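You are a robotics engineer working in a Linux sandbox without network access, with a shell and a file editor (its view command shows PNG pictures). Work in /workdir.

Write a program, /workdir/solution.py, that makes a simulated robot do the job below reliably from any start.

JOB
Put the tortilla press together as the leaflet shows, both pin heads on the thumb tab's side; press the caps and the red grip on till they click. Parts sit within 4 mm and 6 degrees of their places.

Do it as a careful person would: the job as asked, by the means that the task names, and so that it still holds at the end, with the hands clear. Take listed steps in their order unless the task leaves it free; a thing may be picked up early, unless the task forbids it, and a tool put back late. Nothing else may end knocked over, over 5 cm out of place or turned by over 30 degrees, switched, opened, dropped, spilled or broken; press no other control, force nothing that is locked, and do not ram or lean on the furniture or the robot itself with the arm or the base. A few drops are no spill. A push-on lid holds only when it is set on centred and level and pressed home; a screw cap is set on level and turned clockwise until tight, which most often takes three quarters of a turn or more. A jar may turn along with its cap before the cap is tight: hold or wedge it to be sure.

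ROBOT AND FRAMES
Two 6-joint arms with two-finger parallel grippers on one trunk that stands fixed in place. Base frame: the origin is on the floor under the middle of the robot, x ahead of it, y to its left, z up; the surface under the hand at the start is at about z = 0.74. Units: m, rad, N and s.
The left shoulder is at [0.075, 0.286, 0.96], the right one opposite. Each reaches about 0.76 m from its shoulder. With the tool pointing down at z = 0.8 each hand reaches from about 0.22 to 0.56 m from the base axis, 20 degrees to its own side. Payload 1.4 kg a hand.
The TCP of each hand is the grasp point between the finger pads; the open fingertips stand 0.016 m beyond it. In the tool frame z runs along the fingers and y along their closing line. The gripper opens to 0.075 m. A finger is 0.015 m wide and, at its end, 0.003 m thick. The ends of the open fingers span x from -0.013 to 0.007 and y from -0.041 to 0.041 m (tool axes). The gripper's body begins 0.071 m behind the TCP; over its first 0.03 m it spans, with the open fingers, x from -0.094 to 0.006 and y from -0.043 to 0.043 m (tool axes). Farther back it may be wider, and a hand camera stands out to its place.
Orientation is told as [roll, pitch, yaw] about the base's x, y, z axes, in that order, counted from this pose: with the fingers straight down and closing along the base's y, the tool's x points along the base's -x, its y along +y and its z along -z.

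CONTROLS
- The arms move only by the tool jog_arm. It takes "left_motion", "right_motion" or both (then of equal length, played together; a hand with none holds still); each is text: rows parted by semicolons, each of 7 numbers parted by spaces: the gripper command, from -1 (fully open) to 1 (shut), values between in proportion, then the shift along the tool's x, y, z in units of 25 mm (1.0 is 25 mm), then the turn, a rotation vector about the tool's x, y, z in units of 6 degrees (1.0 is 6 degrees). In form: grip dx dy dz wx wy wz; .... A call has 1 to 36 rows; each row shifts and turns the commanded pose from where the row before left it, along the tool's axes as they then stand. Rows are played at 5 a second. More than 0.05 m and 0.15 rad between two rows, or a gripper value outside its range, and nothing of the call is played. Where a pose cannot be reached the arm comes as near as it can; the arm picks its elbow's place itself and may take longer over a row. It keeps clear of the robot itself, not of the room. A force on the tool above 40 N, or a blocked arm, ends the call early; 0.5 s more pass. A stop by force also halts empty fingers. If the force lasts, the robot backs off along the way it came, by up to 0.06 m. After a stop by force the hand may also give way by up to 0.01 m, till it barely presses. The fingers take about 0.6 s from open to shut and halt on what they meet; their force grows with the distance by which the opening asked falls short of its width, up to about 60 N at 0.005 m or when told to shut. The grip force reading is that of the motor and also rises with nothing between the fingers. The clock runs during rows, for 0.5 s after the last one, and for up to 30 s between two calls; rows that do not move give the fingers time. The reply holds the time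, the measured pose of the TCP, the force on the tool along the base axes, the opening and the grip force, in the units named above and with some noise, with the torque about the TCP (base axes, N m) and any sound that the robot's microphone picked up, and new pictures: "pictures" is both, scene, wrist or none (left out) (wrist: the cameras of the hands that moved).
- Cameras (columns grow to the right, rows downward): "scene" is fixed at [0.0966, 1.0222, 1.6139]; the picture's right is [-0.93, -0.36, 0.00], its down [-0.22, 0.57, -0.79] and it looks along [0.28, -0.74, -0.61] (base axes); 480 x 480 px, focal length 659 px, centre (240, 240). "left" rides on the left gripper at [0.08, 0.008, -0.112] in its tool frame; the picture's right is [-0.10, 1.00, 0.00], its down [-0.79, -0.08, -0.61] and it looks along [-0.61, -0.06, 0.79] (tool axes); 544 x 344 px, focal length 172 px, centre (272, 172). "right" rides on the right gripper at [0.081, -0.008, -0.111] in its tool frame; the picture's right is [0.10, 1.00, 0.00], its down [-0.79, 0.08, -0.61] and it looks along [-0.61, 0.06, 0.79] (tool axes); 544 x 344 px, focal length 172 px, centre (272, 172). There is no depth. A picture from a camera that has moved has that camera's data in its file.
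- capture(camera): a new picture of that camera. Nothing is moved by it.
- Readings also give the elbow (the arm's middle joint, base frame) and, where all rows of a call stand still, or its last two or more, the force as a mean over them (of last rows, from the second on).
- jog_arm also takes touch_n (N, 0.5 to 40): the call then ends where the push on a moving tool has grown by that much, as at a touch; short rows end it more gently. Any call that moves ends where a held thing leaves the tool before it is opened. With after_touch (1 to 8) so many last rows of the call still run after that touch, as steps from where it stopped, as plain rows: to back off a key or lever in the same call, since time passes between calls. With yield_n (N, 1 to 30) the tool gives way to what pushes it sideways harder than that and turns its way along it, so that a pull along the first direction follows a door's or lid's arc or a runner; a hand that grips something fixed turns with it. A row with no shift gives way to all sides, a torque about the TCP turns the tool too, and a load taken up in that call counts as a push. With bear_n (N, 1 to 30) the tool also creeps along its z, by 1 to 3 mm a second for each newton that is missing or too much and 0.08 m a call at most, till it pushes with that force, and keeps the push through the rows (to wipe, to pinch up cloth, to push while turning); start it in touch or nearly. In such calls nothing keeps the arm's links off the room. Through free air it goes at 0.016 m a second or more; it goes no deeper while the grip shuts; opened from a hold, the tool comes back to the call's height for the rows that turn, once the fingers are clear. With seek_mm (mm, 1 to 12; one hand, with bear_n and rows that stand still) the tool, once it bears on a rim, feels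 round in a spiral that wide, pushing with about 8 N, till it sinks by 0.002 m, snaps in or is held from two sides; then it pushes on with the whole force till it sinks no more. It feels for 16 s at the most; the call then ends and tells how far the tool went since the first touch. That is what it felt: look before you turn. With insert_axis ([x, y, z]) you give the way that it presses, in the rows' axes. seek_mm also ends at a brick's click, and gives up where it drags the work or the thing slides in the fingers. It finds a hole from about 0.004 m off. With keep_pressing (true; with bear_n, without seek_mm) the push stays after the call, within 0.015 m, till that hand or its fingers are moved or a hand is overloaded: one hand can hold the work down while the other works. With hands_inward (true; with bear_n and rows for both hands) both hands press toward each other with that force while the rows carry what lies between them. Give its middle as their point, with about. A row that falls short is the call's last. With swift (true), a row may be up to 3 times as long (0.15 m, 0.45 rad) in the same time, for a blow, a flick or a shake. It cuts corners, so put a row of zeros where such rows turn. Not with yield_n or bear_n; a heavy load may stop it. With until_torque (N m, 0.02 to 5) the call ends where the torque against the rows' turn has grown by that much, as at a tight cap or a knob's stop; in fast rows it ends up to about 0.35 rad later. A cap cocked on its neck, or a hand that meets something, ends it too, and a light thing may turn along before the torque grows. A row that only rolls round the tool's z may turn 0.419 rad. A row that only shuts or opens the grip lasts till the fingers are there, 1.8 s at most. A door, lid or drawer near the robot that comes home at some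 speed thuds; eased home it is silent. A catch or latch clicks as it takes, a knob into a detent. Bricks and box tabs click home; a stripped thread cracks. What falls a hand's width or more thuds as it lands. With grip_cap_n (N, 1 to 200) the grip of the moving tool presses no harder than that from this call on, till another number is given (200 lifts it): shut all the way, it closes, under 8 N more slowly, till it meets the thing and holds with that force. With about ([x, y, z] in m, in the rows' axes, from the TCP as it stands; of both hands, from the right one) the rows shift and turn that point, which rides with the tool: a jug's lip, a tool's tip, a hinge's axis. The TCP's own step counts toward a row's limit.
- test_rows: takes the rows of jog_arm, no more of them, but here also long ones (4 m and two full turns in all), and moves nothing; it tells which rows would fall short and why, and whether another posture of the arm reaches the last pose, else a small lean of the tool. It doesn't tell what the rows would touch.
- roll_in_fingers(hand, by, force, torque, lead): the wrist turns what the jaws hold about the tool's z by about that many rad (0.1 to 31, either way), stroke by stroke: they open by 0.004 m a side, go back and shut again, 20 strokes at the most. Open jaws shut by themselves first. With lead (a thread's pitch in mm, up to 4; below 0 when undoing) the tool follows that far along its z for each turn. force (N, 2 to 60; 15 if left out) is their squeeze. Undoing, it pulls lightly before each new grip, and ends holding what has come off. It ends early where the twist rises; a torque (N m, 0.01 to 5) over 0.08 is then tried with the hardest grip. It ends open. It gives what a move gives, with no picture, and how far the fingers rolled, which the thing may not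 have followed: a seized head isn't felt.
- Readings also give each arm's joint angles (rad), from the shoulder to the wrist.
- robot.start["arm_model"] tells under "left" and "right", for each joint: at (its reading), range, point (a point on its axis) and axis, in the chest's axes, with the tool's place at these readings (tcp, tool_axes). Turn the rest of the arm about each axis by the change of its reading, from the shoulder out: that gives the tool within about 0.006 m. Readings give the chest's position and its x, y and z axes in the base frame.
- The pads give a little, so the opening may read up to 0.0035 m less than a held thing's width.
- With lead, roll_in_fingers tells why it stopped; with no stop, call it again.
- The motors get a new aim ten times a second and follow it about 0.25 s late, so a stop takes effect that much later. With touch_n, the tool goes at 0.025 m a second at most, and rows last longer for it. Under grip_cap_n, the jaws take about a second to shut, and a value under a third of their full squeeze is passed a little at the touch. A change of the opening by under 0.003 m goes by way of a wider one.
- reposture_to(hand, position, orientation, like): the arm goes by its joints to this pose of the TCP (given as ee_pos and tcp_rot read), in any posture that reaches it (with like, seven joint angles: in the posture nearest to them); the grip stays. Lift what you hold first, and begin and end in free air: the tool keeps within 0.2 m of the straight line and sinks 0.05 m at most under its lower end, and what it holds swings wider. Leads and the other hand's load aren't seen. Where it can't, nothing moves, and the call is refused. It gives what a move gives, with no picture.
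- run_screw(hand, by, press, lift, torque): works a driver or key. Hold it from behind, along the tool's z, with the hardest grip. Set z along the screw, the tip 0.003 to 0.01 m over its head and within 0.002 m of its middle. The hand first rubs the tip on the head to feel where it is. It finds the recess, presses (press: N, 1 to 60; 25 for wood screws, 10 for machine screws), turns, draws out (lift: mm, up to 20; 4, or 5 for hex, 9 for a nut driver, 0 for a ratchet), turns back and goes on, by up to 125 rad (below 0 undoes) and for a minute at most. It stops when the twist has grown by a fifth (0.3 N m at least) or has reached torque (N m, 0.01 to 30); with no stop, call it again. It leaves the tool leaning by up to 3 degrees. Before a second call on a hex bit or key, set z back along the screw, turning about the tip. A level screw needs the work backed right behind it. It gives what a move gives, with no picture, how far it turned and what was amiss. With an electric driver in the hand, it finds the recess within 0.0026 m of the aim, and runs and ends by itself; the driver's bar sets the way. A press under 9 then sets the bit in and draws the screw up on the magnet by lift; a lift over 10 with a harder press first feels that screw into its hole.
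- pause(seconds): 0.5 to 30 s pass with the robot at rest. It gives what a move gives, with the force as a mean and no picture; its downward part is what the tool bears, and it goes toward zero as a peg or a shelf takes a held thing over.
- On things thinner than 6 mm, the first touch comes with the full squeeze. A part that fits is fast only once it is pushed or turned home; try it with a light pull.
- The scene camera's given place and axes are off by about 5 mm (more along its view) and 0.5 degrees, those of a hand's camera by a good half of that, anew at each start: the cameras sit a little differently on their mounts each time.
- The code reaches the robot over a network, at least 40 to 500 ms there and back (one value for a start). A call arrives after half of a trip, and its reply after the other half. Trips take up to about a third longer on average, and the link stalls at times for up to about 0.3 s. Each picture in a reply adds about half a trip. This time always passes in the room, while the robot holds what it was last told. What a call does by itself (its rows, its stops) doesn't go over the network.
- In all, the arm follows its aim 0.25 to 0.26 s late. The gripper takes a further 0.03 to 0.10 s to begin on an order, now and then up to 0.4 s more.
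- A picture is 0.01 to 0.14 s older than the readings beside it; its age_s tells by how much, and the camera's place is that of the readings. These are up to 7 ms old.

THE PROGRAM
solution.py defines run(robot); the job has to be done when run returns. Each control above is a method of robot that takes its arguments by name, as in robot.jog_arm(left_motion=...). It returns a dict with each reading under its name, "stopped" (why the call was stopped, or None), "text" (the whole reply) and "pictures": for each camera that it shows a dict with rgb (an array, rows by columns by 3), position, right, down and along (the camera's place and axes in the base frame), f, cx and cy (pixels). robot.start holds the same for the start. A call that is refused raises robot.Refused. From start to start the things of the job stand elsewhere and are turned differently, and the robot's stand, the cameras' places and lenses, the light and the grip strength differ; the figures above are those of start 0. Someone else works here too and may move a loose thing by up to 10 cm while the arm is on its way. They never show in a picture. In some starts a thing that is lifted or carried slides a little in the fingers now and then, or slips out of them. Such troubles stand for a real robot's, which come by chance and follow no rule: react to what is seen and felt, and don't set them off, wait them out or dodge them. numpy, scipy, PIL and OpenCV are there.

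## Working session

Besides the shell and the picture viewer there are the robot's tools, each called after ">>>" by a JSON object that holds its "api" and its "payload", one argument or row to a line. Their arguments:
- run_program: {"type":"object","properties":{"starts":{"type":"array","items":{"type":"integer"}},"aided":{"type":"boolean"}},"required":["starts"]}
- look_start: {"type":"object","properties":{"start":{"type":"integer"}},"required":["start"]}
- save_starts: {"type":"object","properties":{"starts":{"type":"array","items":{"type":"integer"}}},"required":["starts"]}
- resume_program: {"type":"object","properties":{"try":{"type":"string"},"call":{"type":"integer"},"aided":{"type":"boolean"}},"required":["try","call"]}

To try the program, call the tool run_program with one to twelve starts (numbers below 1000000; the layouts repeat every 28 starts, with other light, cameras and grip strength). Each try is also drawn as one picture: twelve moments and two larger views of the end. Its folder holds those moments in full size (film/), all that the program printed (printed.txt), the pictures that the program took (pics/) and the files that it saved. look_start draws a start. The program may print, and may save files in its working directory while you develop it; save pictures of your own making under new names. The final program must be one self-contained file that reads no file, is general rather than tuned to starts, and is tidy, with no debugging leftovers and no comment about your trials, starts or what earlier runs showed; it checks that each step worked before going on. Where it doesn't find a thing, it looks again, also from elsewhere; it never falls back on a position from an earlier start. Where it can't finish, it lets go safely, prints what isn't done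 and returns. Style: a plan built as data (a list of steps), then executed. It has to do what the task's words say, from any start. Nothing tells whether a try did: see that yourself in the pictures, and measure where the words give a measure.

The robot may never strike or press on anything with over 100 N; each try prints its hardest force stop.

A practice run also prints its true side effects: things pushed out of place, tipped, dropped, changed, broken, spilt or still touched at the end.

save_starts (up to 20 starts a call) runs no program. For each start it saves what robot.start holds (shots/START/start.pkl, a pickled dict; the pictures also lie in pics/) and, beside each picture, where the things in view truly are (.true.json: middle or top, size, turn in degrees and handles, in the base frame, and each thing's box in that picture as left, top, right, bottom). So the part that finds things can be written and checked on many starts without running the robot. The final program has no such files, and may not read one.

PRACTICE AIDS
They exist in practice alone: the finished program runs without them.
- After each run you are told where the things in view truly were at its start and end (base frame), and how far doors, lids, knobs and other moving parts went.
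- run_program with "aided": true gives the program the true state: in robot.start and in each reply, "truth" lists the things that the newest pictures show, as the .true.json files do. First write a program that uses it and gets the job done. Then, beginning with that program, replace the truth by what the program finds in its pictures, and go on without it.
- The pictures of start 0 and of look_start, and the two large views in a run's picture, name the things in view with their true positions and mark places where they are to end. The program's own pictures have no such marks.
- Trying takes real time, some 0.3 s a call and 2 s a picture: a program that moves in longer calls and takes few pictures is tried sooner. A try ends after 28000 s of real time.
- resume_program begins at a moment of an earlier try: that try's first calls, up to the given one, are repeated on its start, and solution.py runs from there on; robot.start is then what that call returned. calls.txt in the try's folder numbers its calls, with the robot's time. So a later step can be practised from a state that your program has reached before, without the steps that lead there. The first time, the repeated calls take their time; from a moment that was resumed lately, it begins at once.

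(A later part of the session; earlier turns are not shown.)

```bash
cd /workdir; python3 -c "
from PIL import Image
import json,pickle
for g in range(3):
    W=Image.new('RGB',(480*4,480*3))
    for i in range(12):
        s=g*12+i
        if s>27: break
        W.paste(Image.open(f'shots/{s}/pics/000_scene.png'),(480*(i%4),480*(i//4)))
    W.save(f'/tmp/m{g}.png')
for s in range(28):
    d=pickle.load(open(f'shots/{s}/start.pkl','rb'))
    print(s,d['left_ee_pos'],d['right_ee_pos'],d['pictures']['scene']['position'],d['pictures']['scene']['f'],d['pictures']['left']['f'],d['chest position'])
    for t in json.load(open(f'shots/{s}/pics/000_scene.true.json'))['things']:
        print('   ',t['name'],t['centre'],t['size'],t['yaw'],t['tilt'])
"
```

```text
0 [0.2639, 0.0646, 0.9698] [0.2503, -0.4798, 0.9659] [0.0966 1.0222 1.6139] 659.4 171.7 [-0.0001, 0.0001, 0.9599]
    press base [0.528, -0.013, 0.775] [0.16, 0.228, 0.071] -88.0 0
    press lid [0.519, 0.335, 0.769] [0.166, 0.189, 0.026] -81.0 0
    press lever [0.529, 0.212, 0.767] [0.041, 0.022, 0.207] -81.0 90
    brass pin [0.442, -0.211, 0.757] [0.018, 0.018, 0.087] -179.0 90
    brass pin [0.497, -0.21, 0.757] [0.018, 0.018, 0.087] -179.0 90
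    lever grip [0.604, -0.204, 0.759] [0.022, 0.022, 0.07] -179.0 90
    pin cap [0.55, -0.161, 0.757] [0.018, 0.018, 0.016] -179.0 90
    pin cap [0.552, -0.221, 0.757] [0.018, 0.018, 0.016] -179.0 90
    lid board [0.516, 0.297, 0.748] [0.26, 0.23, 0.016] -81.0 0
    pin board [0.517, -0.205, 0.746] [0.15, 0.23, 0.013] -89.0 0
1 [0.271, 0.4483, 0.9976] [0.2507, -0.4736, 0.965] [ 0.2109 -0.0078  1.853 ] 358.9 171.7 [-0.0, -0.0, 0.9598]
    press base [0.503, 0.013, 0.775] [0.16, 0.228, 0.071] -85.0 0
    press lid [0.539, 0.321, 0.769] [0.166, 0.189, 0.026] -87.0 0
    press lever [0.536, 0.198, 0.767] [0.041, 0.022, 0.207] -87.0 90
    brass pin [0.45, -0.209, 0.757] [0.018, 0.018, 0.087] -180.0 90
    brass pin [0.505, -0.209, 0.757] [0.018, 0.018, 0.087] -180.0 90
    lever grip [0.612, -0.205, 0.759] [0.022, 0.022, 0.07] -180.0 90
    pin cap [0.559, -0.162, 0.757] [0.018, 0.018, 0.016] 180.0 90
    pin cap [0.559, -0.222, 0.757] [0.018, 0.018, 0.016] 180.0 90
    lid board [0.532, 0.283, 0.748] [0.26, 0.23, 0.016] -87.0 0
    pin board [0.525, -0.205, 0.746] [0.15, 0.23, 0.013] -90.0 0
2 [0.3203, 0.0961, 0.9688] [0.2559, -0.4744, 0.9871] [ 0.1318 -0.4785  1.681 ] 494.0 171.7 [-0.0, -0.0002, 0.96]
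    press base [0.509, 0.019, 0.775] [0.16, 0.228, 0.071] -107.0 0
    press lid [0.531, 0.329, 0.769] [0.166, 0.189, 0.026] -89.0 0
    press lever [0.523, 0.206, 0.767] [0.041, 0.022, 0.207] -89.0 90
    brass pin [0.45, -0.209, 0.757] [0.018, 0.018, 0.087] -180.0 90
    brass pin [0.505, -0.209, 0.757] [0.018, 0.018, 0.087] -180.0 90
    lever grip [0.612, -0.205, 0.759] [0.022, 0.022, 0.07] -180.0 90
    pin cap [0.559, -0.162, 0.757] [0.018, 0.018, 0.016] 180.0 90
    pin cap [0.559, -0.222, 0.757] [0.018, 0.018, 0.016] 180.0 90
    lid board [0.522, 0.291, 0.748] [0.26, 0.23, 0.016] -89.0 0
    pin board [0.525, -0.205, 0.746] [0.15, 0.23, 0.013] -90.0 0
3 [0.2993, 0.1442, 1.0188] [0.2823, -0.4404, 0.9975] [0.1893 0.6955 1.6055] 536.2 171.7 [0.0001, -0.0001, 0.96]
    press base [0.543, 0.086, 0.775] [0.16, 0.228, 0.071] -93.0 0
    press lid [0.527, 0.447, 0.769] [0.166, 0.189, 0.026] -84.0 0
    press lever [0.53, 0.324, 0.767] [0.041, 0.022, 0.207] -84.0 90
    brass pin [0.45, -0.109, 0.757] [0.018, 0.018, 0.087] -180.0 90
    brass pin [0.505, -0.109, 0.757] [0.018, 0.018, 0.087] -180.0 90
    lever grip [0.612, -0.105, 0.759] [0.022, 0.022, 0.07] -180.0 90
    pin cap [0.559, -0.062, 0.757] [0.018, 0.018, 0.016] 180.0 90
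    pin cap [0.559, -0.122, 0.757] [0.018, 0.018, 0.016] 180.0 90
    pin board [0.525, -0.105, 0.746] [0.15, 0.23, 0.013] -90.0 0
    lid board [0.522, 0.409, 0.748] [0.26, 0.23, 0.016] -84.0 0
4 [0.2949, 0.1609, 1.0005] [0.2998, -0.147, 0.9984] [ 0.3222 -0.4711  1.4847] 536.7 171.7 [-0.0, 0.0001, 0.9599]
    press base [0.538, 0.056, 0.775] [0.16, 0.228, 0.071] -78.0 0
    press lid [0.549, 0.381, 0.769] [0.166, 0.189, 0.026] -96.0 0
    press lever [0.525, 0.261, 0.767] [0.041, 0.022, 0.207] -96.0 90
    brass pin [0.436, -0.165, 0.757] [0.018, 0.018, 0.087] -178.0 90
    brass pin [0.491, -0.163, 0.757] [0.018, 0.018, 0.087] -178.0 90
    lever grip [0.598, -0.155, 0.759] [0.022, 0.022, 0.07] -178.0 90
    pin cap [0.544, -0.114, 0.757] [0.018, 0.018, 0.016] -178.0 90
    pin cap [0.546, -0.174, 0.757] [0.018, 0.018, 0.016] -178.0 90
    pin board [0.511, -0.158, 0.746] [0.15, 0.23, 0.013] -88.0 0
    lid board [0.535, 0.345, 0.748] [0.26, 0.23, 0.016] -96.0 0
5 [0.2848, 0.1772, 1.015] [0.2714, -0.4485, 0.988] [0.1338 0.9639 1.7575] 659.4 171.7 [-0.0001, 0.0001, 0.96]
    press base [0.496, 0.085, 0.775] [0.16, 0.228, 0.071] -97.0 0
    press lid [0.542, 0.392, 0.769] [0.166, 0.189, 0.026] -89.0 0
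    press lever [0.535, 0.27, 0.767] [0.041, 0.022, 0.207] -89.0 90
    brass pin [0.45, -0.161, 0.757] [0.018, 0.018, 0.087] -178.0 90
    brass pin [0.505, -0.159, 0.757] [0.018, 0.018, 0.087] -178.0 90
    lever grip [0.612, -0.152, 0.759] [0.022, 0.022, 0.07] -179.0 90
    pin cap [0.558, -0.111, 0.757] [0.018, 0.018, 0.016] -179.0 90
    pin cap [0.56, -0.171, 0.757] [0.018, 0.018, 0.016] -179.0 90
    lid board [0.534, 0.355, 0.748] [0.26, 0.23, 0.016] -89.0 0
6 [0.3136, 0.1095, 0.9906] [0.259, -0.4722, 0.9662] [ 0.1995 -0.5152  1.6886] 625.9 171.7 [0.0002, -0.0001, 0.9601]
    press base [0.504, 0.044, 0.775] [0.16, 0.228, 0.071] -89.0 0
    press lid [0.519, 0.339, 0.769] [0.166, 0.189, 0.026] -82.0 0
    press lever [0.527, 0.217, 0.767] [0.041, 0.022, 0.207] -82.0 90
    brass pin [0.45, -0.209, 0.757] [0.018, 0.018, 0.087] -180.0 90
    brass pin [0.505, -0.209, 0.757] [0.018, 0.018, 0.087] -180.0 90
    lever grip [0.612, -0.205, 0.759] [0.022, 0.022, 0.07] -180.0 90
    pin cap [0.559, -0.162, 0.757] [0.018, 0.018, 0.016] 180.0 90
    pin cap [0.559, -0.222, 0.757] [0.018, 0.018, 0.016] 180.0 90
    lid board [0.515, 0.301, 0.748] [0.26, 0.23, 0.016] -82.0 0
    pin board [0.525, -0.205, 0.746] [0.15, 0.23, 0.013] -90.0 0
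7 [0.32, 0.0912, 0.9694] [0.2555, -0.4698, 1.0087] [ 0.112  -0.426   1.7089] 648.9 171.7 [0.0001, 0.0001, 0.9599]
    press base [0.499, 0.025, 0.775] [0.16, 0.228, 0.071] -86.0 0
    press lid [0.526, 0.339, 0.769] [0.166, 0.189, 0.026] -86.0 0
    press lever [0.526, 0.216, 0.767] [0.041, 0.022, 0.207] -86.0 90
    brass pin [0.45, -0.209, 0.757] [0.018, 0.018, 0.087] -180.0 90
    brass pin [0.505, -0.209, 0.757] [0.018, 0.018, 0.087] -180.0 90
    lever grip [0.612, -0.205, 0.759] [0.022, 0.022, 0.07] -180.0 90
    pin cap [0.559, -0.162, 0.757] [0.018, 0.018, 0.016] 180.0 90
    pin cap [0.559, -0.222, 0.757] [0.018, 0.018, 0.016] 180.0 90
    lid board [0.52, 0.301, 0.748] [0.26, 0.23, 0.016] -86.0 0
    pin board [0.525, -0.205, 0.746] [0.15, 0.23, 0.013] -90.0 0
8 [0.2477, 0.1112, 1.0193] [0.2597, -0.4692, 0.9656] [ 0.2164 -0.5149  1.6914] 651.9 171.7 [-0.0002, 0.0001, 0.9598]
    press base [0.498, 0.05, 0.775] [0.16, 0.228, 0.071] -95.0 0
    press lid [0.529, 0.34, 0.769] [0.166, 0.189, 0.026] -86.0 0
    press lever [0.527, 0.217, 0.767] [0.041, 0.022, 0.207] -86.0 90
    brass pin [0.45, -0.209, 0.757] [0.018, 0.018, 0.087] -180.0 90
    brass pin [0.505, -0.209, 0.757] [0.018, 0.018, 0.087] -180.0 90
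    lever grip [0.612, -0.205, 0.759] [0.022, 0.022, 0.07] -180.0 90
    pin cap [0.559, -0.162, 0.757] [0.018, 0.018, 0.016] 180.0 90
    pin cap [0.559, -0.222, 0.757] [0.018, 0.018, 0.016] 180.0 90
    lid board [0.522, 0.302, 0.748] [0.26, 0.23, 0.016] -86.0 0
    pin board [0.525, -0.205, 0.746] [0.15, 0.23, 0.013] -90.0 0
9 [0.3479, 0.186, 0.9665] [0.2719, -0.4475, 0.9651] [0.0565 1.1282 1.459 ] 659.4 171.7 [0.0, -0.0001, 0.9601]
    press base [0.525, 0.09, 0.775] [0.16, 0.228, 0.071] -88.0 0
    press lid [0.551, 0.382, 0.769] [0.166, 0.189, 0.026] -96.0 0
    press lever [0.528, 0.262, 0.767] [0.041, 0.022, 0.207] -96.0 90
    brass pin [0.45, -0.159, 0.757] [0.018, 0.018, 0.087] -180.0 90
    brass pin [0.505, -0.159, 0.757] [0.018, 0.018, 0.087] -180.0 90
    lever grip [0.612, -0.155, 0.759] [0.022, 0.022, 0.07] -180.0 90
    pin cap [0.559, -0.112, 0.757] [0.018, 0.018, 0.016] 180.0 90
    pin cap [0.559, -0.172, 0.757] [0.018, 0.018, 0.016] 180.0 90
    lid board [0.538, 0.346, 0.748] [0.26, 0.23, 0.016] -96.0 0
    pin board [0.525, -0.155, 0.746] [0.15, 0.23, 0.013] -90.0 0
10 [0.3023, 0.1367, 1.0053] [0.2561, -0.4713, 1.0015] [ 0.1963 -0.1721  1.8324] 610.5 171.7 [-0.0001, 0.0001, 0.96]
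    press base [0.517, 0.026, 0.775] [0.16, 0.228, 0.071] -92.0 0
    press lid [0.533, 0.342, 0.769] [0.166, 0.189, 0.026] -86.0 0
    press lever [0.532, 0.219, 0.767] [0.041, 0.022, 0.207] -86.0 90
    brass pin [0.443, -0.216, 0.757] [0.018, 0.018, 0.087] -176.0 90
    brass pin [0.498, -0.213, 0.757] [0.018, 0.018, 0.087] -176.0 90
    lever grip [0.605, -0.202, 0.759] [0.022, 0.022, 0.07] -177.0 90
    pin cap [0.55, -0.162, 0.757] [0.018, 0.018, 0.016] -177.0 90
    pin cap [0.553, -0.222, 0.757] [0.018, 0.018, 0.016] -177.0 90
    lid board [0.526, 0.304, 0.748] [0.26, 0.23, 0.016] -86.0 0
11 [0.2941, 0.1607, 0.9983] [0.2829, -0.4318, 0.9656] [ 0.1407 -0.473   1.6639] 659.4 171.7 [-0.0, 0.0, 0.96]
    press base [0.535, 0.124, 0.775] [0.16, 0.228, 0.071] -99.0 0
    press lid [0.536, 0.43, 0.769] [0.166, 0.189, 0.026] -92.0 0
    press lever [0.522, 0.308, 0.767] [0.041, 0.022, 0.207] -92.0 90
    brass pin [0.45, -0.109, 0.757] [0.018, 0.018, 0.087] -180.0 90
    brass pin [0.505, -0.109, 0.757] [0.018, 0.018, 0.087] -180.0 90
    lever grip [0.612, -0.105, 0.759] [0.022, 0.022, 0.07] -180.0 90
    pin cap [0.559, -0.062, 0.757] [0.018, 0.018, 0.016] 180.0 90
    pin cap [0.559, -0.122, 0.757] [0.018, 0.018, 0.016] 180.0 90
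    lid board [0.526, 0.393, 0.748] [0.26, 0.23, 0.016] -92.0 0
    pin board [0.525, -0.105, 0.746] [0.15, 0.23, 0.013] -90.0 0
12 [0.2613, 0.0859, 1.0161] [0.2388, -0.4955, 0.9662] [ 0.183  -0.0213  1.8179] 425.0 171.7 [0.0, -0.0, 0.96]
    press base [0.522, -0.031, 0.775] [0.16, 0.228, 0.071] -103.0 0
    press lid [0.536, 0.276, 0.769] [0.166, 0.189, 0.026] -91.0 0
    press lever [0.525, 0.154, 0.767] [0.041, 0.022, 0.207] -91.0 90
    brass pin [0.45, -0.259, 0.757] [0.018, 0.018, 0.087] -180.0 90
    brass pin [0.505, -0.259, 0.757] [0.018, 0.018, 0.087] -180.0 90
    lever grip [0.612, -0.255, 0.759] [0.022, 0.022, 0.07] -180.0 90
    pin cap [0.559, -0.212, 0.757] [0.018, 0.018, 0.016] 180.0 90
    pin cap [0.559, -0.272, 0.757] [0.018, 0.018, 0.016] 180.0 90
    lid board [0.526, 0.239, 0.748] [0.26, 0.23, 0.016] -91.0 0
    pin board [0.525, -0.255, 0.746] [0.15, 0.23, 0.013] -90.0 0
13 [0.3098, 0.1239, 0.9955] [0.2693, -0.4496, 0.9674] [-0.0145  1.4193  1.7427] 659.4 171.7 [0.0001, -0.0001, 0.96]
    press base [0.547, 0.083, 0.775] [0.16, 0.228, 0.071] -88.0 0
    press lid [0.537, 0.382, 0.769] [0.166, 0.189, 0.026] -87.0 0
    press lever [0.533, 0.259, 0.767] [0.041, 0.022, 0.207] -87.0 90
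    brass pin [0.45, -0.159, 0.757] [0.018, 0.018, 0.087] -180.0 90
    brass pin [0.505, -0.159, 0.757] [0.018, 0.018, 0.087] -180.0 90
    lever grip [0.612, -0.155, 0.759] [0.022, 0.022, 0.07] -180.0 90
    pin cap [0.559, -0.112, 0.757] [0.018, 0.018, 0.016] 180.0 90
    pin cap [0.559, -0.172, 0.757] [0.018, 0.018, 0.016] 180.0 90
    lid board [0.53, 0.344, 0.748] [0.26, 0.23, 0.016] -87.0 0
    pin board [0.525, -0.155, 0.746] [0.15, 0.23, 0.013] -90.0 0
14 [0.3161, 0.1019, 0.9691] [0.2548, -0.4761, 1.0074] [-0.0065  0.0362  2.1314] 659.4 171.7 [-0.0, -0.0, 0.96]
    press base [0.517, 0.016, 0.775] [0.16, 0.228, 0.071] -92.0 0
    press lid [0.55, 0.316, 0.769] [0.166, 0.189, 0.026] -91.0 0
    press lever [0.537, 0.194, 0.767] [0.041, 0.022, 0.207] -91.0 90
    brass pin [0.45, -0.209, 0.757] [0.018, 0.018, 0.087] -180.0 90
    brass pin [0.505, -0.209, 0.757] [0.018, 0.018, 0.087] -180.0 90
    lever grip [0.612, -0.205, 0.759] [0.022, 0.022, 0.07] -180.0 90
    pin cap [0.559, -0.162, 0.757] [0.018, 0.018, 0.016] 180.0 90
    pin cap [0.559, -0.222, 0.757] [0.018, 0.018, 0.016] 180.0 90
    lid board [0.539, 0.279, 0.748] [0.26, 0.23, 0.016] -91.0 0
    pin board [0.525, -0.205, 0.746] [0.15, 0.23, 0.013] -90.0 0
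15 [0.3003, 0.145, 1.0048] [0.2555, -0.4694, 1.0207] [ 0.1839 -0.1905  1.8093] 519.7 171.7 [0.0001, -0.0001, 0.96]
    press base [0.51, 0.039, 0.775] [0.16, 0.228, 0.071] -82.0 0
    press lid [0.551, 0.321, 0.769] [0.166, 0.189, 0.026] -92.0 0
    press lever [0.537, 0.199, 0.767] [0.041, 0.022, 0.207] -92.0 90
    brass pin [0.45, -0.209, 0.757] [0.018, 0.018, 0.087] -180.0 90
    brass pin [0.505, -0.209, 0.757] [0.018, 0.018, 0.087] -180.0 90
    lever grip [0.612, -0.205, 0.759] [0.022, 0.022, 0.07] -180.0 90
    pin cap [0.559, -0.162, 0.757] [0.018, 0.018, 0.016] 180.0 90
    pin cap [0.559, -0.222, 0.757] [0.018, 0.018, 0.016] 180.0 90
    lid board [0.54, 0.284, 0.748] [0.26, 0.23, 0.016] -92.0 0
16 [0.3128, 0.1198, 0.9677] [0.2536, -0.4751, 0.9659] [ 0.1427 -0.5386  1.6415] 621.4 171.7 [0.0, 0.0, 0.9602]
    press base [0.509, 0.013, 0.775] [0.16, 0.228, 0.071] -105.0 0
    press lid [0.539, 0.321, 0.769] [0.166, 0.189, 0.026] -88.0 0
    press lever [0.534, 0.199, 0.767] [0.041, 0.022, 0.207] -88.0 90
    brass pin [0.45, -0.209, 0.757] [0.018, 0.018, 0.087] -180.0 90
    brass pin [0.505, -0.209, 0.757] [0.018, 0.018, 0.087] -180.0 90
    lever grip [0.612, -0.205, 0.759] [0.022, 0.022, 0.07] -180.0 90
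    pin cap [0.559, -0.162, 0.757] [0.018, 0.018, 0.016] 180.0 90
    pin cap [0.559, -0.222, 0.757] [0.018, 0.018, 0.016] 180.0 90
    lid board [0.531, 0.284, 0.748] [0.26, 0.23, 0.016] -88.0 0
    pin board [0.525, -0.205, 0.746] [0.15, 0.23, 0.013] -90.0 0
17 [0.3197, 0.2311, 0.9668] [0.2785, -0.4338, 0.9652] [ 0.1945 -0.4465  1.7113] 659.4 171.7 [-0.0, -0.0001, 0.9601]
    press base [0.528, 0.101, 0.775] [0.16, 0.228, 0.071] -109.0 0
    press lid [0.532, 0.425, 0.769] [0.166, 0.189, 0.026] -90.0 0
    press lever [0.522, 0.303, 0.767] [0.041, 0.022, 0.207] -90.0 90
    brass pin [0.45, -0.109, 0.757] [0.018, 0.018, 0.087] -180.0 90
    brass pin [0.505, -0.109, 0.757] [0.018, 0.018, 0.087] -180.0 90
    lever grip [0.612, -0.105, 0.759] [0.022, 0.022, 0.07] -180.0 90
    pin cap [0.559, -0.062, 0.757] [0.018, 0.018, 0.016] 180.0 90
    pin cap [0.559, -0.122, 0.757] [0.018, 0.018, 0.016] 180.0 90
    lid board [0.522, 0.388, 0.748] [0.26, 0.23, 0.016] -90.0 0
18 [0.2523, 0.0977, 1.0106] [0.2539, -0.4748, 0.9684] [ 0.116  -0.4988  1.6723] 642.7 171.7 [-0.0001, -0.0, 0.96]
    press base [0.536, 0.003, 0.775] [0.16, 0.228, 0.071] -74.0 0
    press lid [0.522, 0.354, 0.769] [0.166, 0.189, 0.026] -83.0 0
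    press lever [0.528, 0.231, 0.767] [0.041, 0.022, 0.207] -83.0 90
    brass pin [0.45, -0.209, 0.757] [0.018, 0.018, 0.087] -180.0 90
    brass pin [0.505, -0.209, 0.757] [0.018, 0.018, 0.087] -180.0 90
    lever grip [0.612, -0.205, 0.759] [0.022, 0.022, 0.07] -180.0 90
    pin cap [0.559, -0.162, 0.757] [0.018, 0.018, 0.016] 180.0 90
    pin cap [0.559, -0.222, 0.757] [0.018, 0.018, 0.016] 180.0 90
    lid board [0.517, 0.316, 0.748] [0.26, 0.23, 0.016] -83.0 0
    pin board [0.525, -0.205, 0.746] [0.15, 0.23, 0.013] -90.0 0
19 [0.253, 0.4707, 0.9641] [0.268, -0.4497, 0.9915] [-0.3835  0.8535  2.1442] 659.4 171.7 [0.0001, -0.0, 0.9601]
    press base [0.546, 0.072, 0.775] [0.16, 0.228, 0.071] -91.0 0
    press lid [0.535, 0.386, 0.769] [0.166, 0.189, 0.026] -91.0 0
    press lever [0.522, 0.264, 0.767] [0.041, 0.022, 0.207] -91.0 90
    brass pin [0.45, -0.159, 0.757] [0.018, 0.018, 0.087] -180.0 90
    brass pin [0.505, -0.159, 0.757] [0.018, 0.018, 0.087] -180.0 90
    lever grip [0.612, -0.155, 0.759] [0.022, 0.022, 0.07] -180.0 90
    pin cap [0.559, -0.112, 0.757] [0.018, 0.018, 0.016] 180.0 90
    pin cap [0.559, -0.172, 0.757] [0.018, 0.018, 0.016] 180.0 90
    lid board [0.525, 0.349, 0.748] [0.26, 0.23, 0.016] -91.0 0
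20 [0.302, 0.1386, 1.0045] [0.2551, -0.4696, 0.9925] [0.2174 0.6806 1.5263] 551.5 171.7 [0.0001, -0.0, 0.9599]
    press base [0.527, 0.021, 0.775] [0.16, 0.228, 0.071] -99.0 0
    press lid [0.553, 0.342, 0.769] [0.166, 0.189, 0.026] -95.0 0
    press lever [0.533, 0.221, 0.767] [0.041, 0.022, 0.207] -95.0 90
    brass pin [0.45, -0.209, 0.757] [0.018, 0.018, 0.087] -180.0 90
    brass pin [0.505, -0.209, 0.757] [0.018, 0.018, 0.087] -180.0 90
    lever grip [0.612, -0.205, 0.759] [0.022, 0.022, 0.07] -180.0 90
    pin cap [0.559, -0.162, 0.757] [0.018, 0.018, 0.016] 180.0 90
    pin cap [0.559, -0.222, 0.757] [0.018, 0.018, 0.016] 180.0 90
    lid board [0.541, 0.306, 0.748] [0.26, 0.23, 0.016] -95.0 0
21 [0.3139, 0.1054, 0.969] [0.2588, -0.4655, 0.9999] [ 0.1382 -0.4744  1.6891] 479.2 171.7 [-0.0001, 0.0, 0.9598]
    press base [0.501, 0.047, 0.775] [0.16, 0.228, 0.071] -78.0 0
    press lid [0.526, 0.355, 0.769] [0.166, 0.189, 0.026] -82.0 0
    press lever [0.532, 0.233, 0.767] [0.041, 0.022, 0.207] -82.0 90
    brass pin [0.45, -0.209, 0.757] [0.018, 0.018, 0.087] -180.0 90
    brass pin [0.505, -0.209, 0.757] [0.018, 0.018, 0.087] -180.0 90
    lever grip [0.612, -0.205, 0.759] [0.022, 0.022, 0.07] -180.0 90
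    pin cap [0.559, -0.162, 0.757] [0.018, 0.018, 0.016] 180.0 90
    pin cap [0.559, -0.222, 0.757] [0.018, 0.018, 0.016] 180.0 90
    lid board [0.521, 0.317, 0.748] [0.26, 0.23, 0.016] -82.0 0
    pin board [0.525, -0.205, 0.746] [0.15, 0.23, 0.013] -90.0 0
22 [0.2626, 0.0625, 0.9695] [0.225, -0.5041, 0.9669] [0.326  0.6673 1.428 ] 545.6 171.7 [0.0, -0.0001, 0.96]
    press base [0.537, -0.044, 0.775] [0.16, 0.228, 0.071] -90.0 0
    press lid [0.548, 0.23, 0.769] [0.166, 0.189, 0.026] -91.0 0
    press lever [0.536, 0.108, 0.767] [0.041, 0.022, 0.207] -91.0 90
    brass pin [0.45, -0.309, 0.757] [0.018, 0.018, 0.087] -180.0 90
    brass pin [0.505, -0.309, 0.757] [0.018, 0.018, 0.087] -180.0 90
    lever grip [0.612, -0.305, 0.759] [0.022, 0.022, 0.07] -180.0 90
    pin cap [0.559, -0.262, 0.757] [0.018, 0.018, 0.016] 180.0 90
    pin cap [0.559, -0.322, 0.757] [0.018, 0.018, 0.016] 180.0 90
    lid board [0.538, 0.193, 0.748] [0.26, 0.23, 0.016] -91.0 0
    pin board [0.525, -0.305, 0.746] [0.15, 0.23, 0.013] -90.0 0
23 [0.2697, 0.0459, 0.9682] [0.3176, -0.2343, 1.0228] [0.2576 0.6307 1.474 ] 504.9 171.7 [-0.0, -0.0002, 0.9601]
    press base [0.502, -0.068, 0.775] [0.16, 0.228, 0.071] -97.0 0
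    press lid [0.524, 0.278, 0.769] [0.166, 0.189, 0.026] -83.0 0
    press lever [0.529, 0.156, 0.767] [0.041, 0.022, 0.207] -83.0 90
    brass pin [0.45, -0.259, 0.757] [0.018, 0.018, 0.087] -180.0 90
    brass pin [0.505, -0.259, 0.757] [0.018, 0.018, 0.087] -180.0 90
    lever grip [0.612, -0.255, 0.759] [0.022, 0.022, 0.07] -180.0 90
    pin cap [0.559, -0.212, 0.757] [0.018, 0.018, 0.016] 180.0 90
    pin cap [0.559, -0.272, 0.757] [0.018, 0.018, 0.016] 180.0 90
    pin board [0.525, -0.255, 0.746] [0.15, 0.23, 0.013] -90.0 0
    lid board [0.519, 0.24, 0.748] [0.26, 0.23, 0.016] -83.0 0
24 [0.271, 0.0305, 0.9699] [0.2936, -0.2652, 1.0091] [ 0.2809 -0.2275  1.7211] 563.5 171.7 [0.0001, 0.0, 0.9599]
    press base [0.496, -0.096, 0.775] [0.16, 0.228, 0.071] -92.0 0
    press lid [0.554, 0.224, 0.769] [0.166, 0.189, 0.026] -94.0 0
    press lever [0.535, 0.102, 0.767] [0.041, 0.022, 0.207] -94.0 90
    brass pin [0.45, -0.309, 0.757] [0.018, 0.018, 0.087] -180.0 90
    brass pin [0.505, -0.309, 0.757] [0.018, 0.018, 0.087] -180.0 90
    lever grip [0.612, -0.305, 0.759] [0.022, 0.022, 0.07] -180.0 90
    pin cap [0.559, -0.262, 0.757] [0.018, 0.018, 0.016] 180.0 90
    pin cap [0.559, -0.322, 0.757] [0.018, 0.018, 0.016] 180.0 90
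    pin board [0.525, -0.305, 0.746] [0.15, 0.23, 0.013] -90.0 0
    lid board [0.542, 0.187, 0.748] [0.26, 0.23, 0.016] -94.0 0
25 [0.2633, 0.0651, 1.0161] [0.2536, -0.477, 0.968] [ 0.2307 -0.1317  1.8538] 590.3 171.7 [-0.0001, 0.0001, 0.9601]
    press base [0.515, -0.001, 0.775] [0.16, 0.228, 0.071] -88.0 0
    press lid [0.54, 0.324, 0.769] [0.166, 0.189, 0.026] -89.0 0
    press lever [0.531, 0.202, 0.767] [0.041, 0.022, 0.207] -89.0 90
    brass pin [0.45, -0.209, 0.757] [0.018, 0.018, 0.087] -180.0 90
    brass pin [0.505, -0.209, 0.757] [0.018, 0.018, 0.087] -180.0 90
    lever grip [0.612, -0.205, 0.759] [0.022, 0.022, 0.07] -180.0 90
    pin cap [0.559, -0.162, 0.757] [0.018, 0.018, 0.016] 180.0 90
    pin cap [0.559, -0.222, 0.757] [0.018, 0.018, 0.016] 180.0 90
    lid board [0.531, 0.287, 0.748] [0.26, 0.23, 0.016] -89.0 0
26 [0.2609, 0.0789, 1.0122] [0.2497, -0.4765, 1.009] [ 0.0714 -0.5066  1.6439] 659.4 171.7 [0.0, -0.0, 0.96]
    press base [0.535, -0.006, 0.775] [0.16, 0.228, 0.071] -78.0 0
    press lid [0.54, 0.319, 0.769] [0.166, 0.189, 0.026] -88.0 0
    press lever [0.533, 0.196, 0.767] [0.041, 0.022, 0.207] -88.0 90
    brass pin [0.45, -0.209, 0.757] [0.018, 0.018, 0.087] -180.0 90
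    brass pin [0.505, -0.209, 0.757] [0.018, 0.018, 0.087] -180.0 90
    lever grip [0.612, -0.205, 0.759] [0.022, 0.022, 0.07] -180.0 90
    pin cap [0.559, -0.162, 0.757] [0.018, 0.018, 0.016] 180.0 90
    pin cap [0.559, -0.222, 0.757] [0.018, 0.018, 0.016] 180.0 90
    lid board [0.531, 0.281, 0.748] [0.26, 0.23, 0.016] -88.0 0
27 [0.303, 0.1357, 0.9679] [0.2557, -0.4734, 0.9662] [ 0.2251 -0.2537  1.8135] 634.1 171.7 [-0.0, -0.0001, 0.96]
    press base [0.524, 0.02, 0.775] [0.16, 0.228, 0.071] -91.0 0
    press lid [0.536, 0.33, 0.769] [0.166, 0.189, 0.026] -84.0 0
    press lever [0.539, 0.208, 0.767] [0.041, 0.022, 0.207] -84.0 90
    brass pin [0.45, -0.209, 0.757] [0.018, 0.018, 0.087] -180.0 90
    brass pin [0.505, -0.209, 0.757] [0.018, 0.018, 0.087] -180.0 90
    lever grip [0.612, -0.205, 0.759] [0.022, 0.022, 0.07] -180.0 90
    pin cap [0.559, -0.162, 0.757] [0.018, 0.018, 0.016] 180.0 90
    pin cap [0.559, -0.222, 0.757] [0.018, 0.018, 0.016] 180.0 90
    lid board [0.531, 0.292, 0.748] [0.26, 0.23, 0.016] -84.0 0
    pin board [0.525, -0.205, 0.746] [0.15, 0.23, 0.013] -90.0 0
```

View /tmp/m0.png

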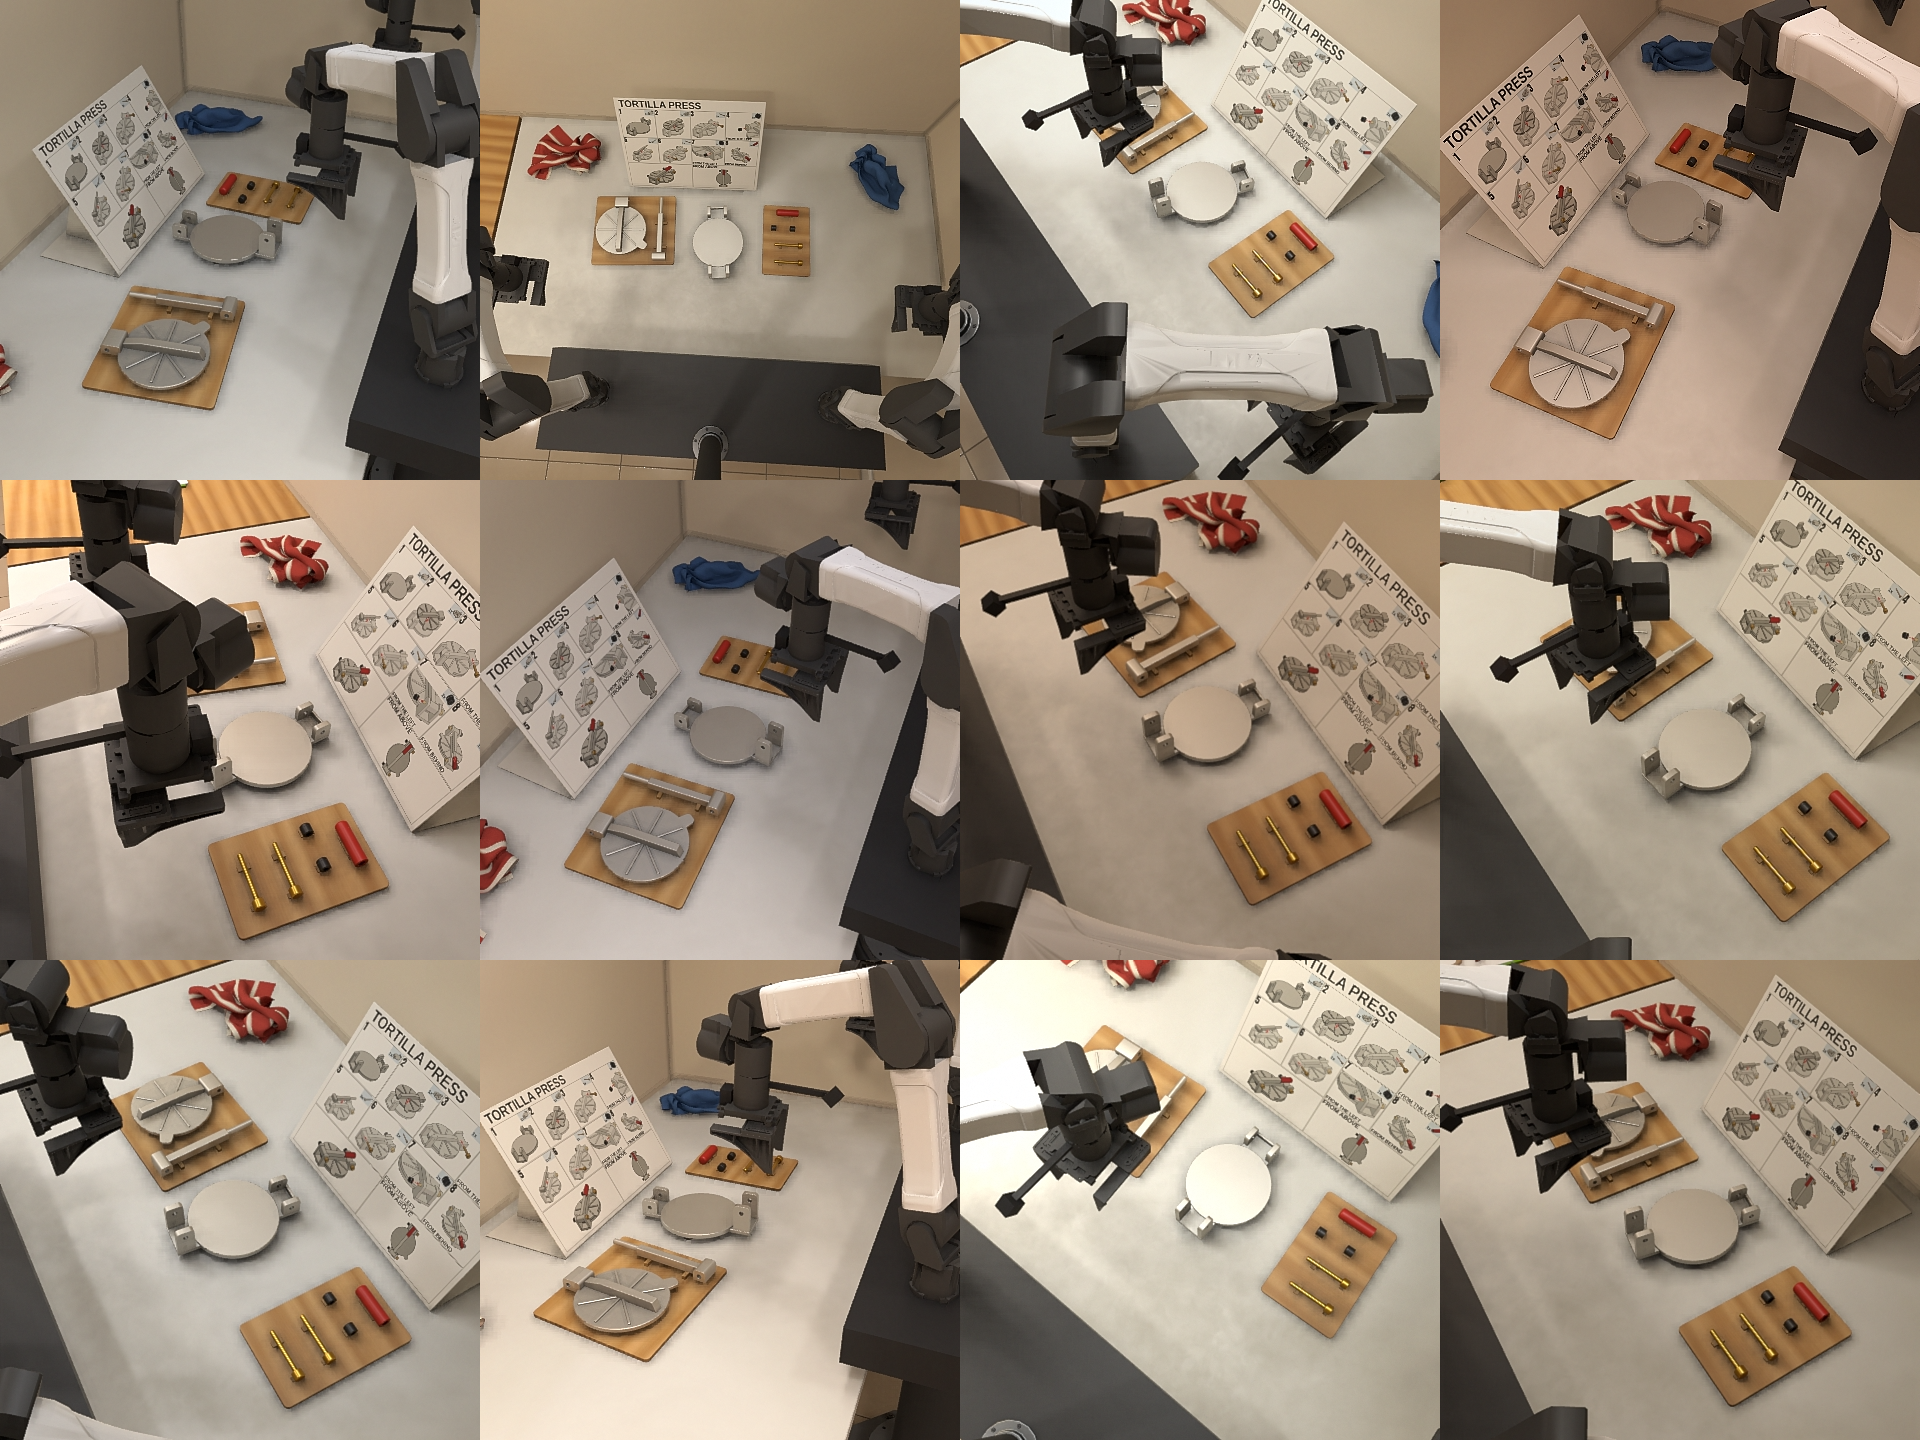

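View /tmp/m1.png

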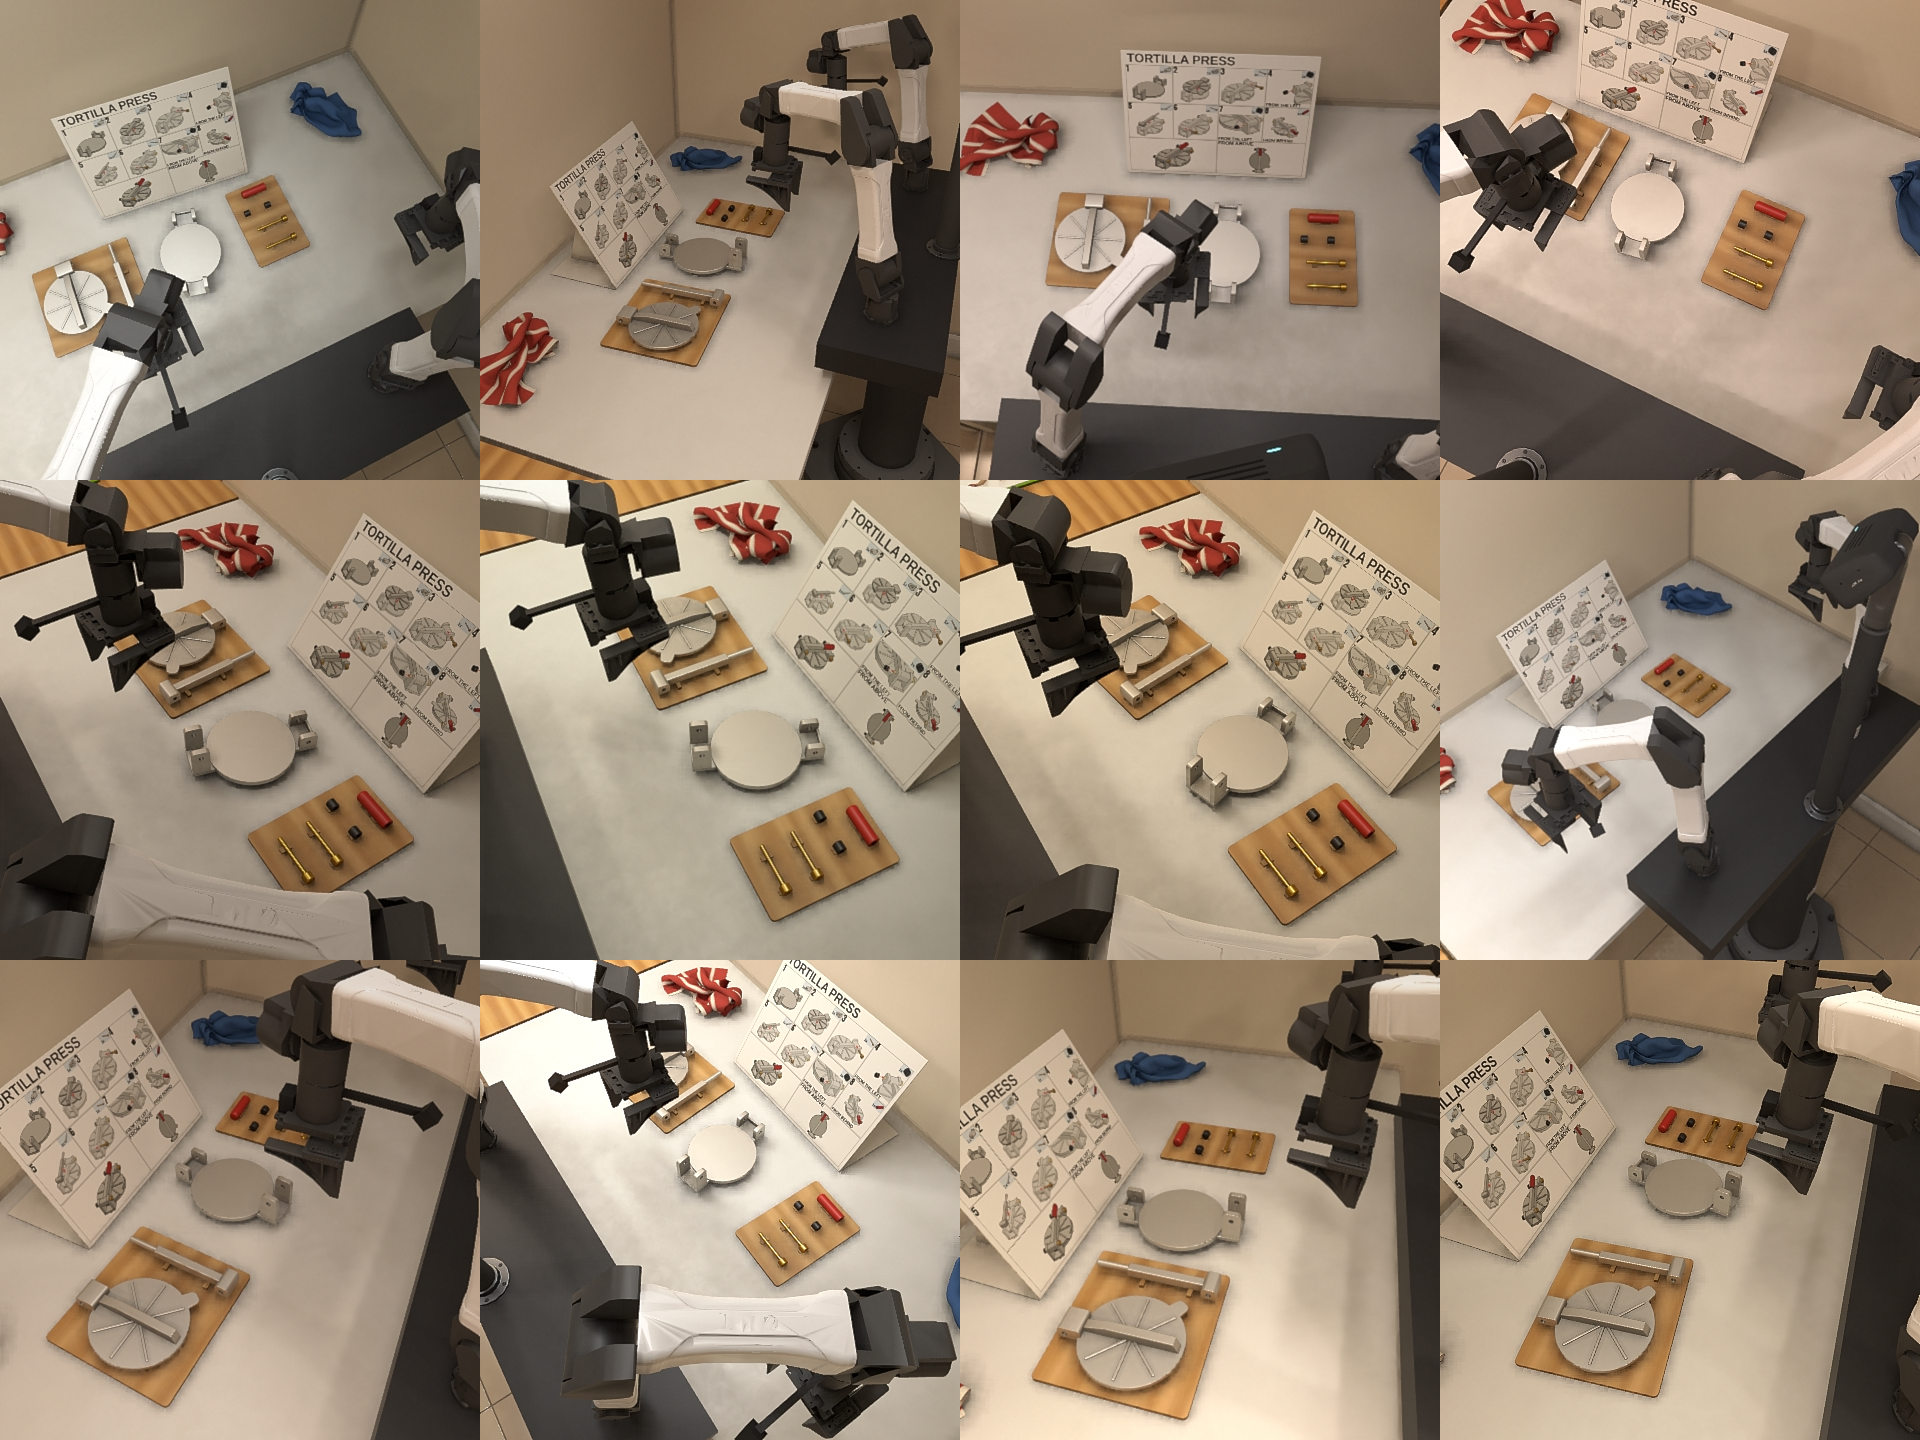

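```bash
mkdir -p /workdir/dev && cd /workdir && cat > dev/lib0.py <<'EOF'
import numpy as np, pickle
from scipy.spatial.transform import Rotation as Rot
from scipy.optimize import least_squares
R0=np.diag([-1.,1,-1])
def rpy(r,p,y): return Rot.from_euler('xyz',[r,p,y]).as_matrix()@R0
def rpyd(r,p,y): return rpy(*np.radians([r,p,y]))
def to_rpy(R): return Rot.from_matrix(R@R0).as_euler('xyz')
def rv(v): return Rot.from_rotvec(v).as_matrix()
def lg(R): return Rot.from_matrix(R).as_rotvec()
class Kin:
    def __init__(s,start,h):
        m=start['arm_model'][h]; s.idx=[0,1,3,4,5,6]
        s.at=np.array(m['at'])[s.idx]; s.rng=np.array(m['range'])[s.idx]
        s.pt=np.array(m['point'])[s.idx]+start['chest position']; s.ax=np.array(m['axis'])[s.idx]
        s.ax/=np.linalg.norm(s.ax,axis=1)[:,None]
        s.tcp=np.array(m['tcp'])+start['chest position']; s.R=Rot.from_matrix(np.array(m['tool_axes']).T).as_matrix()
    def fk(s,q,full=False):
        R=np.eye(3);t=np.zeros(3);P=[];A=[]
        for i in range(6):
            P.append(R@s.pt[i]+t);A.append(R@s.ax[i])
            Ri=rv(s.ax[i]*(q[i]-s.at[i])); t=t+R@(s.pt[i]-Ri@s.pt[i]); R=R@Ri
        if full: return R@s.tcp+t,R@s.R,np.array(P),np.array(A)
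        return R@s.tcp+t,R@s.R
    def ik(s,p,R,q0=None):
        q=np.array(s.at if q0 is None else q0,float)
        for it in range(60):
            a,B,P,A=s.fk(q,True)
            e=np.r_[p-a,0.2*lg(R@B.T)]
            if np.linalg.norm(e)<1e-5: break
            J=np.r_[np.cross(A,a-P).T,0.2*A.T]
            dq=J.T@np.linalg.solve(J@J.T+1e-4*np.eye(6),e)
            dq*=min(1,0.4/np.abs(dq).max())
            q=np.clip(q+dq,s.rng[:,0],s.rng[:,1])
        return q,np.linalg.norm(e)
EOF
cat > dev/ex1.py <<'EOF'
class Arm:
    def __init__(s,robot,h):
        s.r=robot;s.h=h;s.upd(robot.start);s.cp=s.p.copy();s.cR=s.R.copy();s.g=-1
    def upd(s,o):
        s.o=o;s.p=np.array(o[s.h+'_ee_pos']);s.R=rpy(*o[s.h+'_tcp_rot'])
    def go(s,p,R,v=0.04,w=0.12,hold=1,frm='cmd',**kw):
        p=np.array(p,float)
        p0,Ra=(s.cp,s.cR) if frm=='cmd' else (s.p,s.R)
        r=lg(Ra.T@R);n=int(max(1,np.ceil(np.linalg.norm(p-p0)/v),np.ceil(np.linalg.norm(r)/w)))
        rows=[]
        for i in range(n):
            d=(Ra@rv(r*i/n)).T@(p-p0)/n
            rows.append([s.g,*(d/0.025),*np.degrees(r/n)/6])
        rows+=[[s.g,0,0,0,0,0,0]]*hold
        o=s.r.jog_arm(**{s.h+'_motion':';'.join(' '.join('%.4f'%x for x in row) for row in rows)},**kw)
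        s.cp,s.cR=p,R;s.upd(o)
        print(s.h,'t',o['time_s'],'aim',p.round(4),'err mm',((s.p-p)*1000).round(1),'deg',np.degrees(lg(s.R@R.T)).round(2),'F',o[s.h+'_ft_force'],'q',o[s.h+'_joint angles'],o['stopped'])
        return o
def run(robot):
    L=Arm(robot,'left');Rr=Arm(robot,'right');log=[]
    print([a for a in dir(robot) if not a.startswith('_')])
    def shot(a,p,R,**k):
        o=a.go(p,R,pictures='wrist',**k);log.append(o);return o
    o=shot(L,[0.50,0.15,0.98],rpyd(0,-20,0)); print(o['text'],o.get('truth'))
    shot(L,[0.50,0.15,0.98],rpyd(0,-20,0))
    shot(L,[0.68,0.10,0.98],rpyd(0,-50,0))
    shot(L,[0.68,0.0,0.98],rpyd(0,-50,0))
    shot(L,[0.68,0.10,0.93],rpyd(0,-55,0))
    shot(L,[0.58,0.25,0.90],rpyd(0,-30,0))
    shot(L,[0.53,0.32,0.84],rpyd(0,-10,0))
    shot(L,[0.53,0.20,0.84],rpyd(0,-10,0))
    shot(L,[0.50,0.12,0.86],rpyd(0,-10,-60))
    shot(L,[0.35,0.40,0.97],rpyd(0,0,0))
    shot(Rr,[0.45,-0.22,0.86],rpyd(0,-10,0))
    shot(Rr,[0.56,-0.2,0.82],rpyd(0,-20,0))
    shot(Rr,[0.50,-0.2,0.82],rpyd(0,0,80))
    shot(Rr,[0.45,-0.05,0.86],rpyd(0,0,80))
    pickle.dump(log,open('log.pkl','wb'))
EOF
cat dev/lib0.py dev/ex1.py > solution.py
```

```text
(no output)
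```

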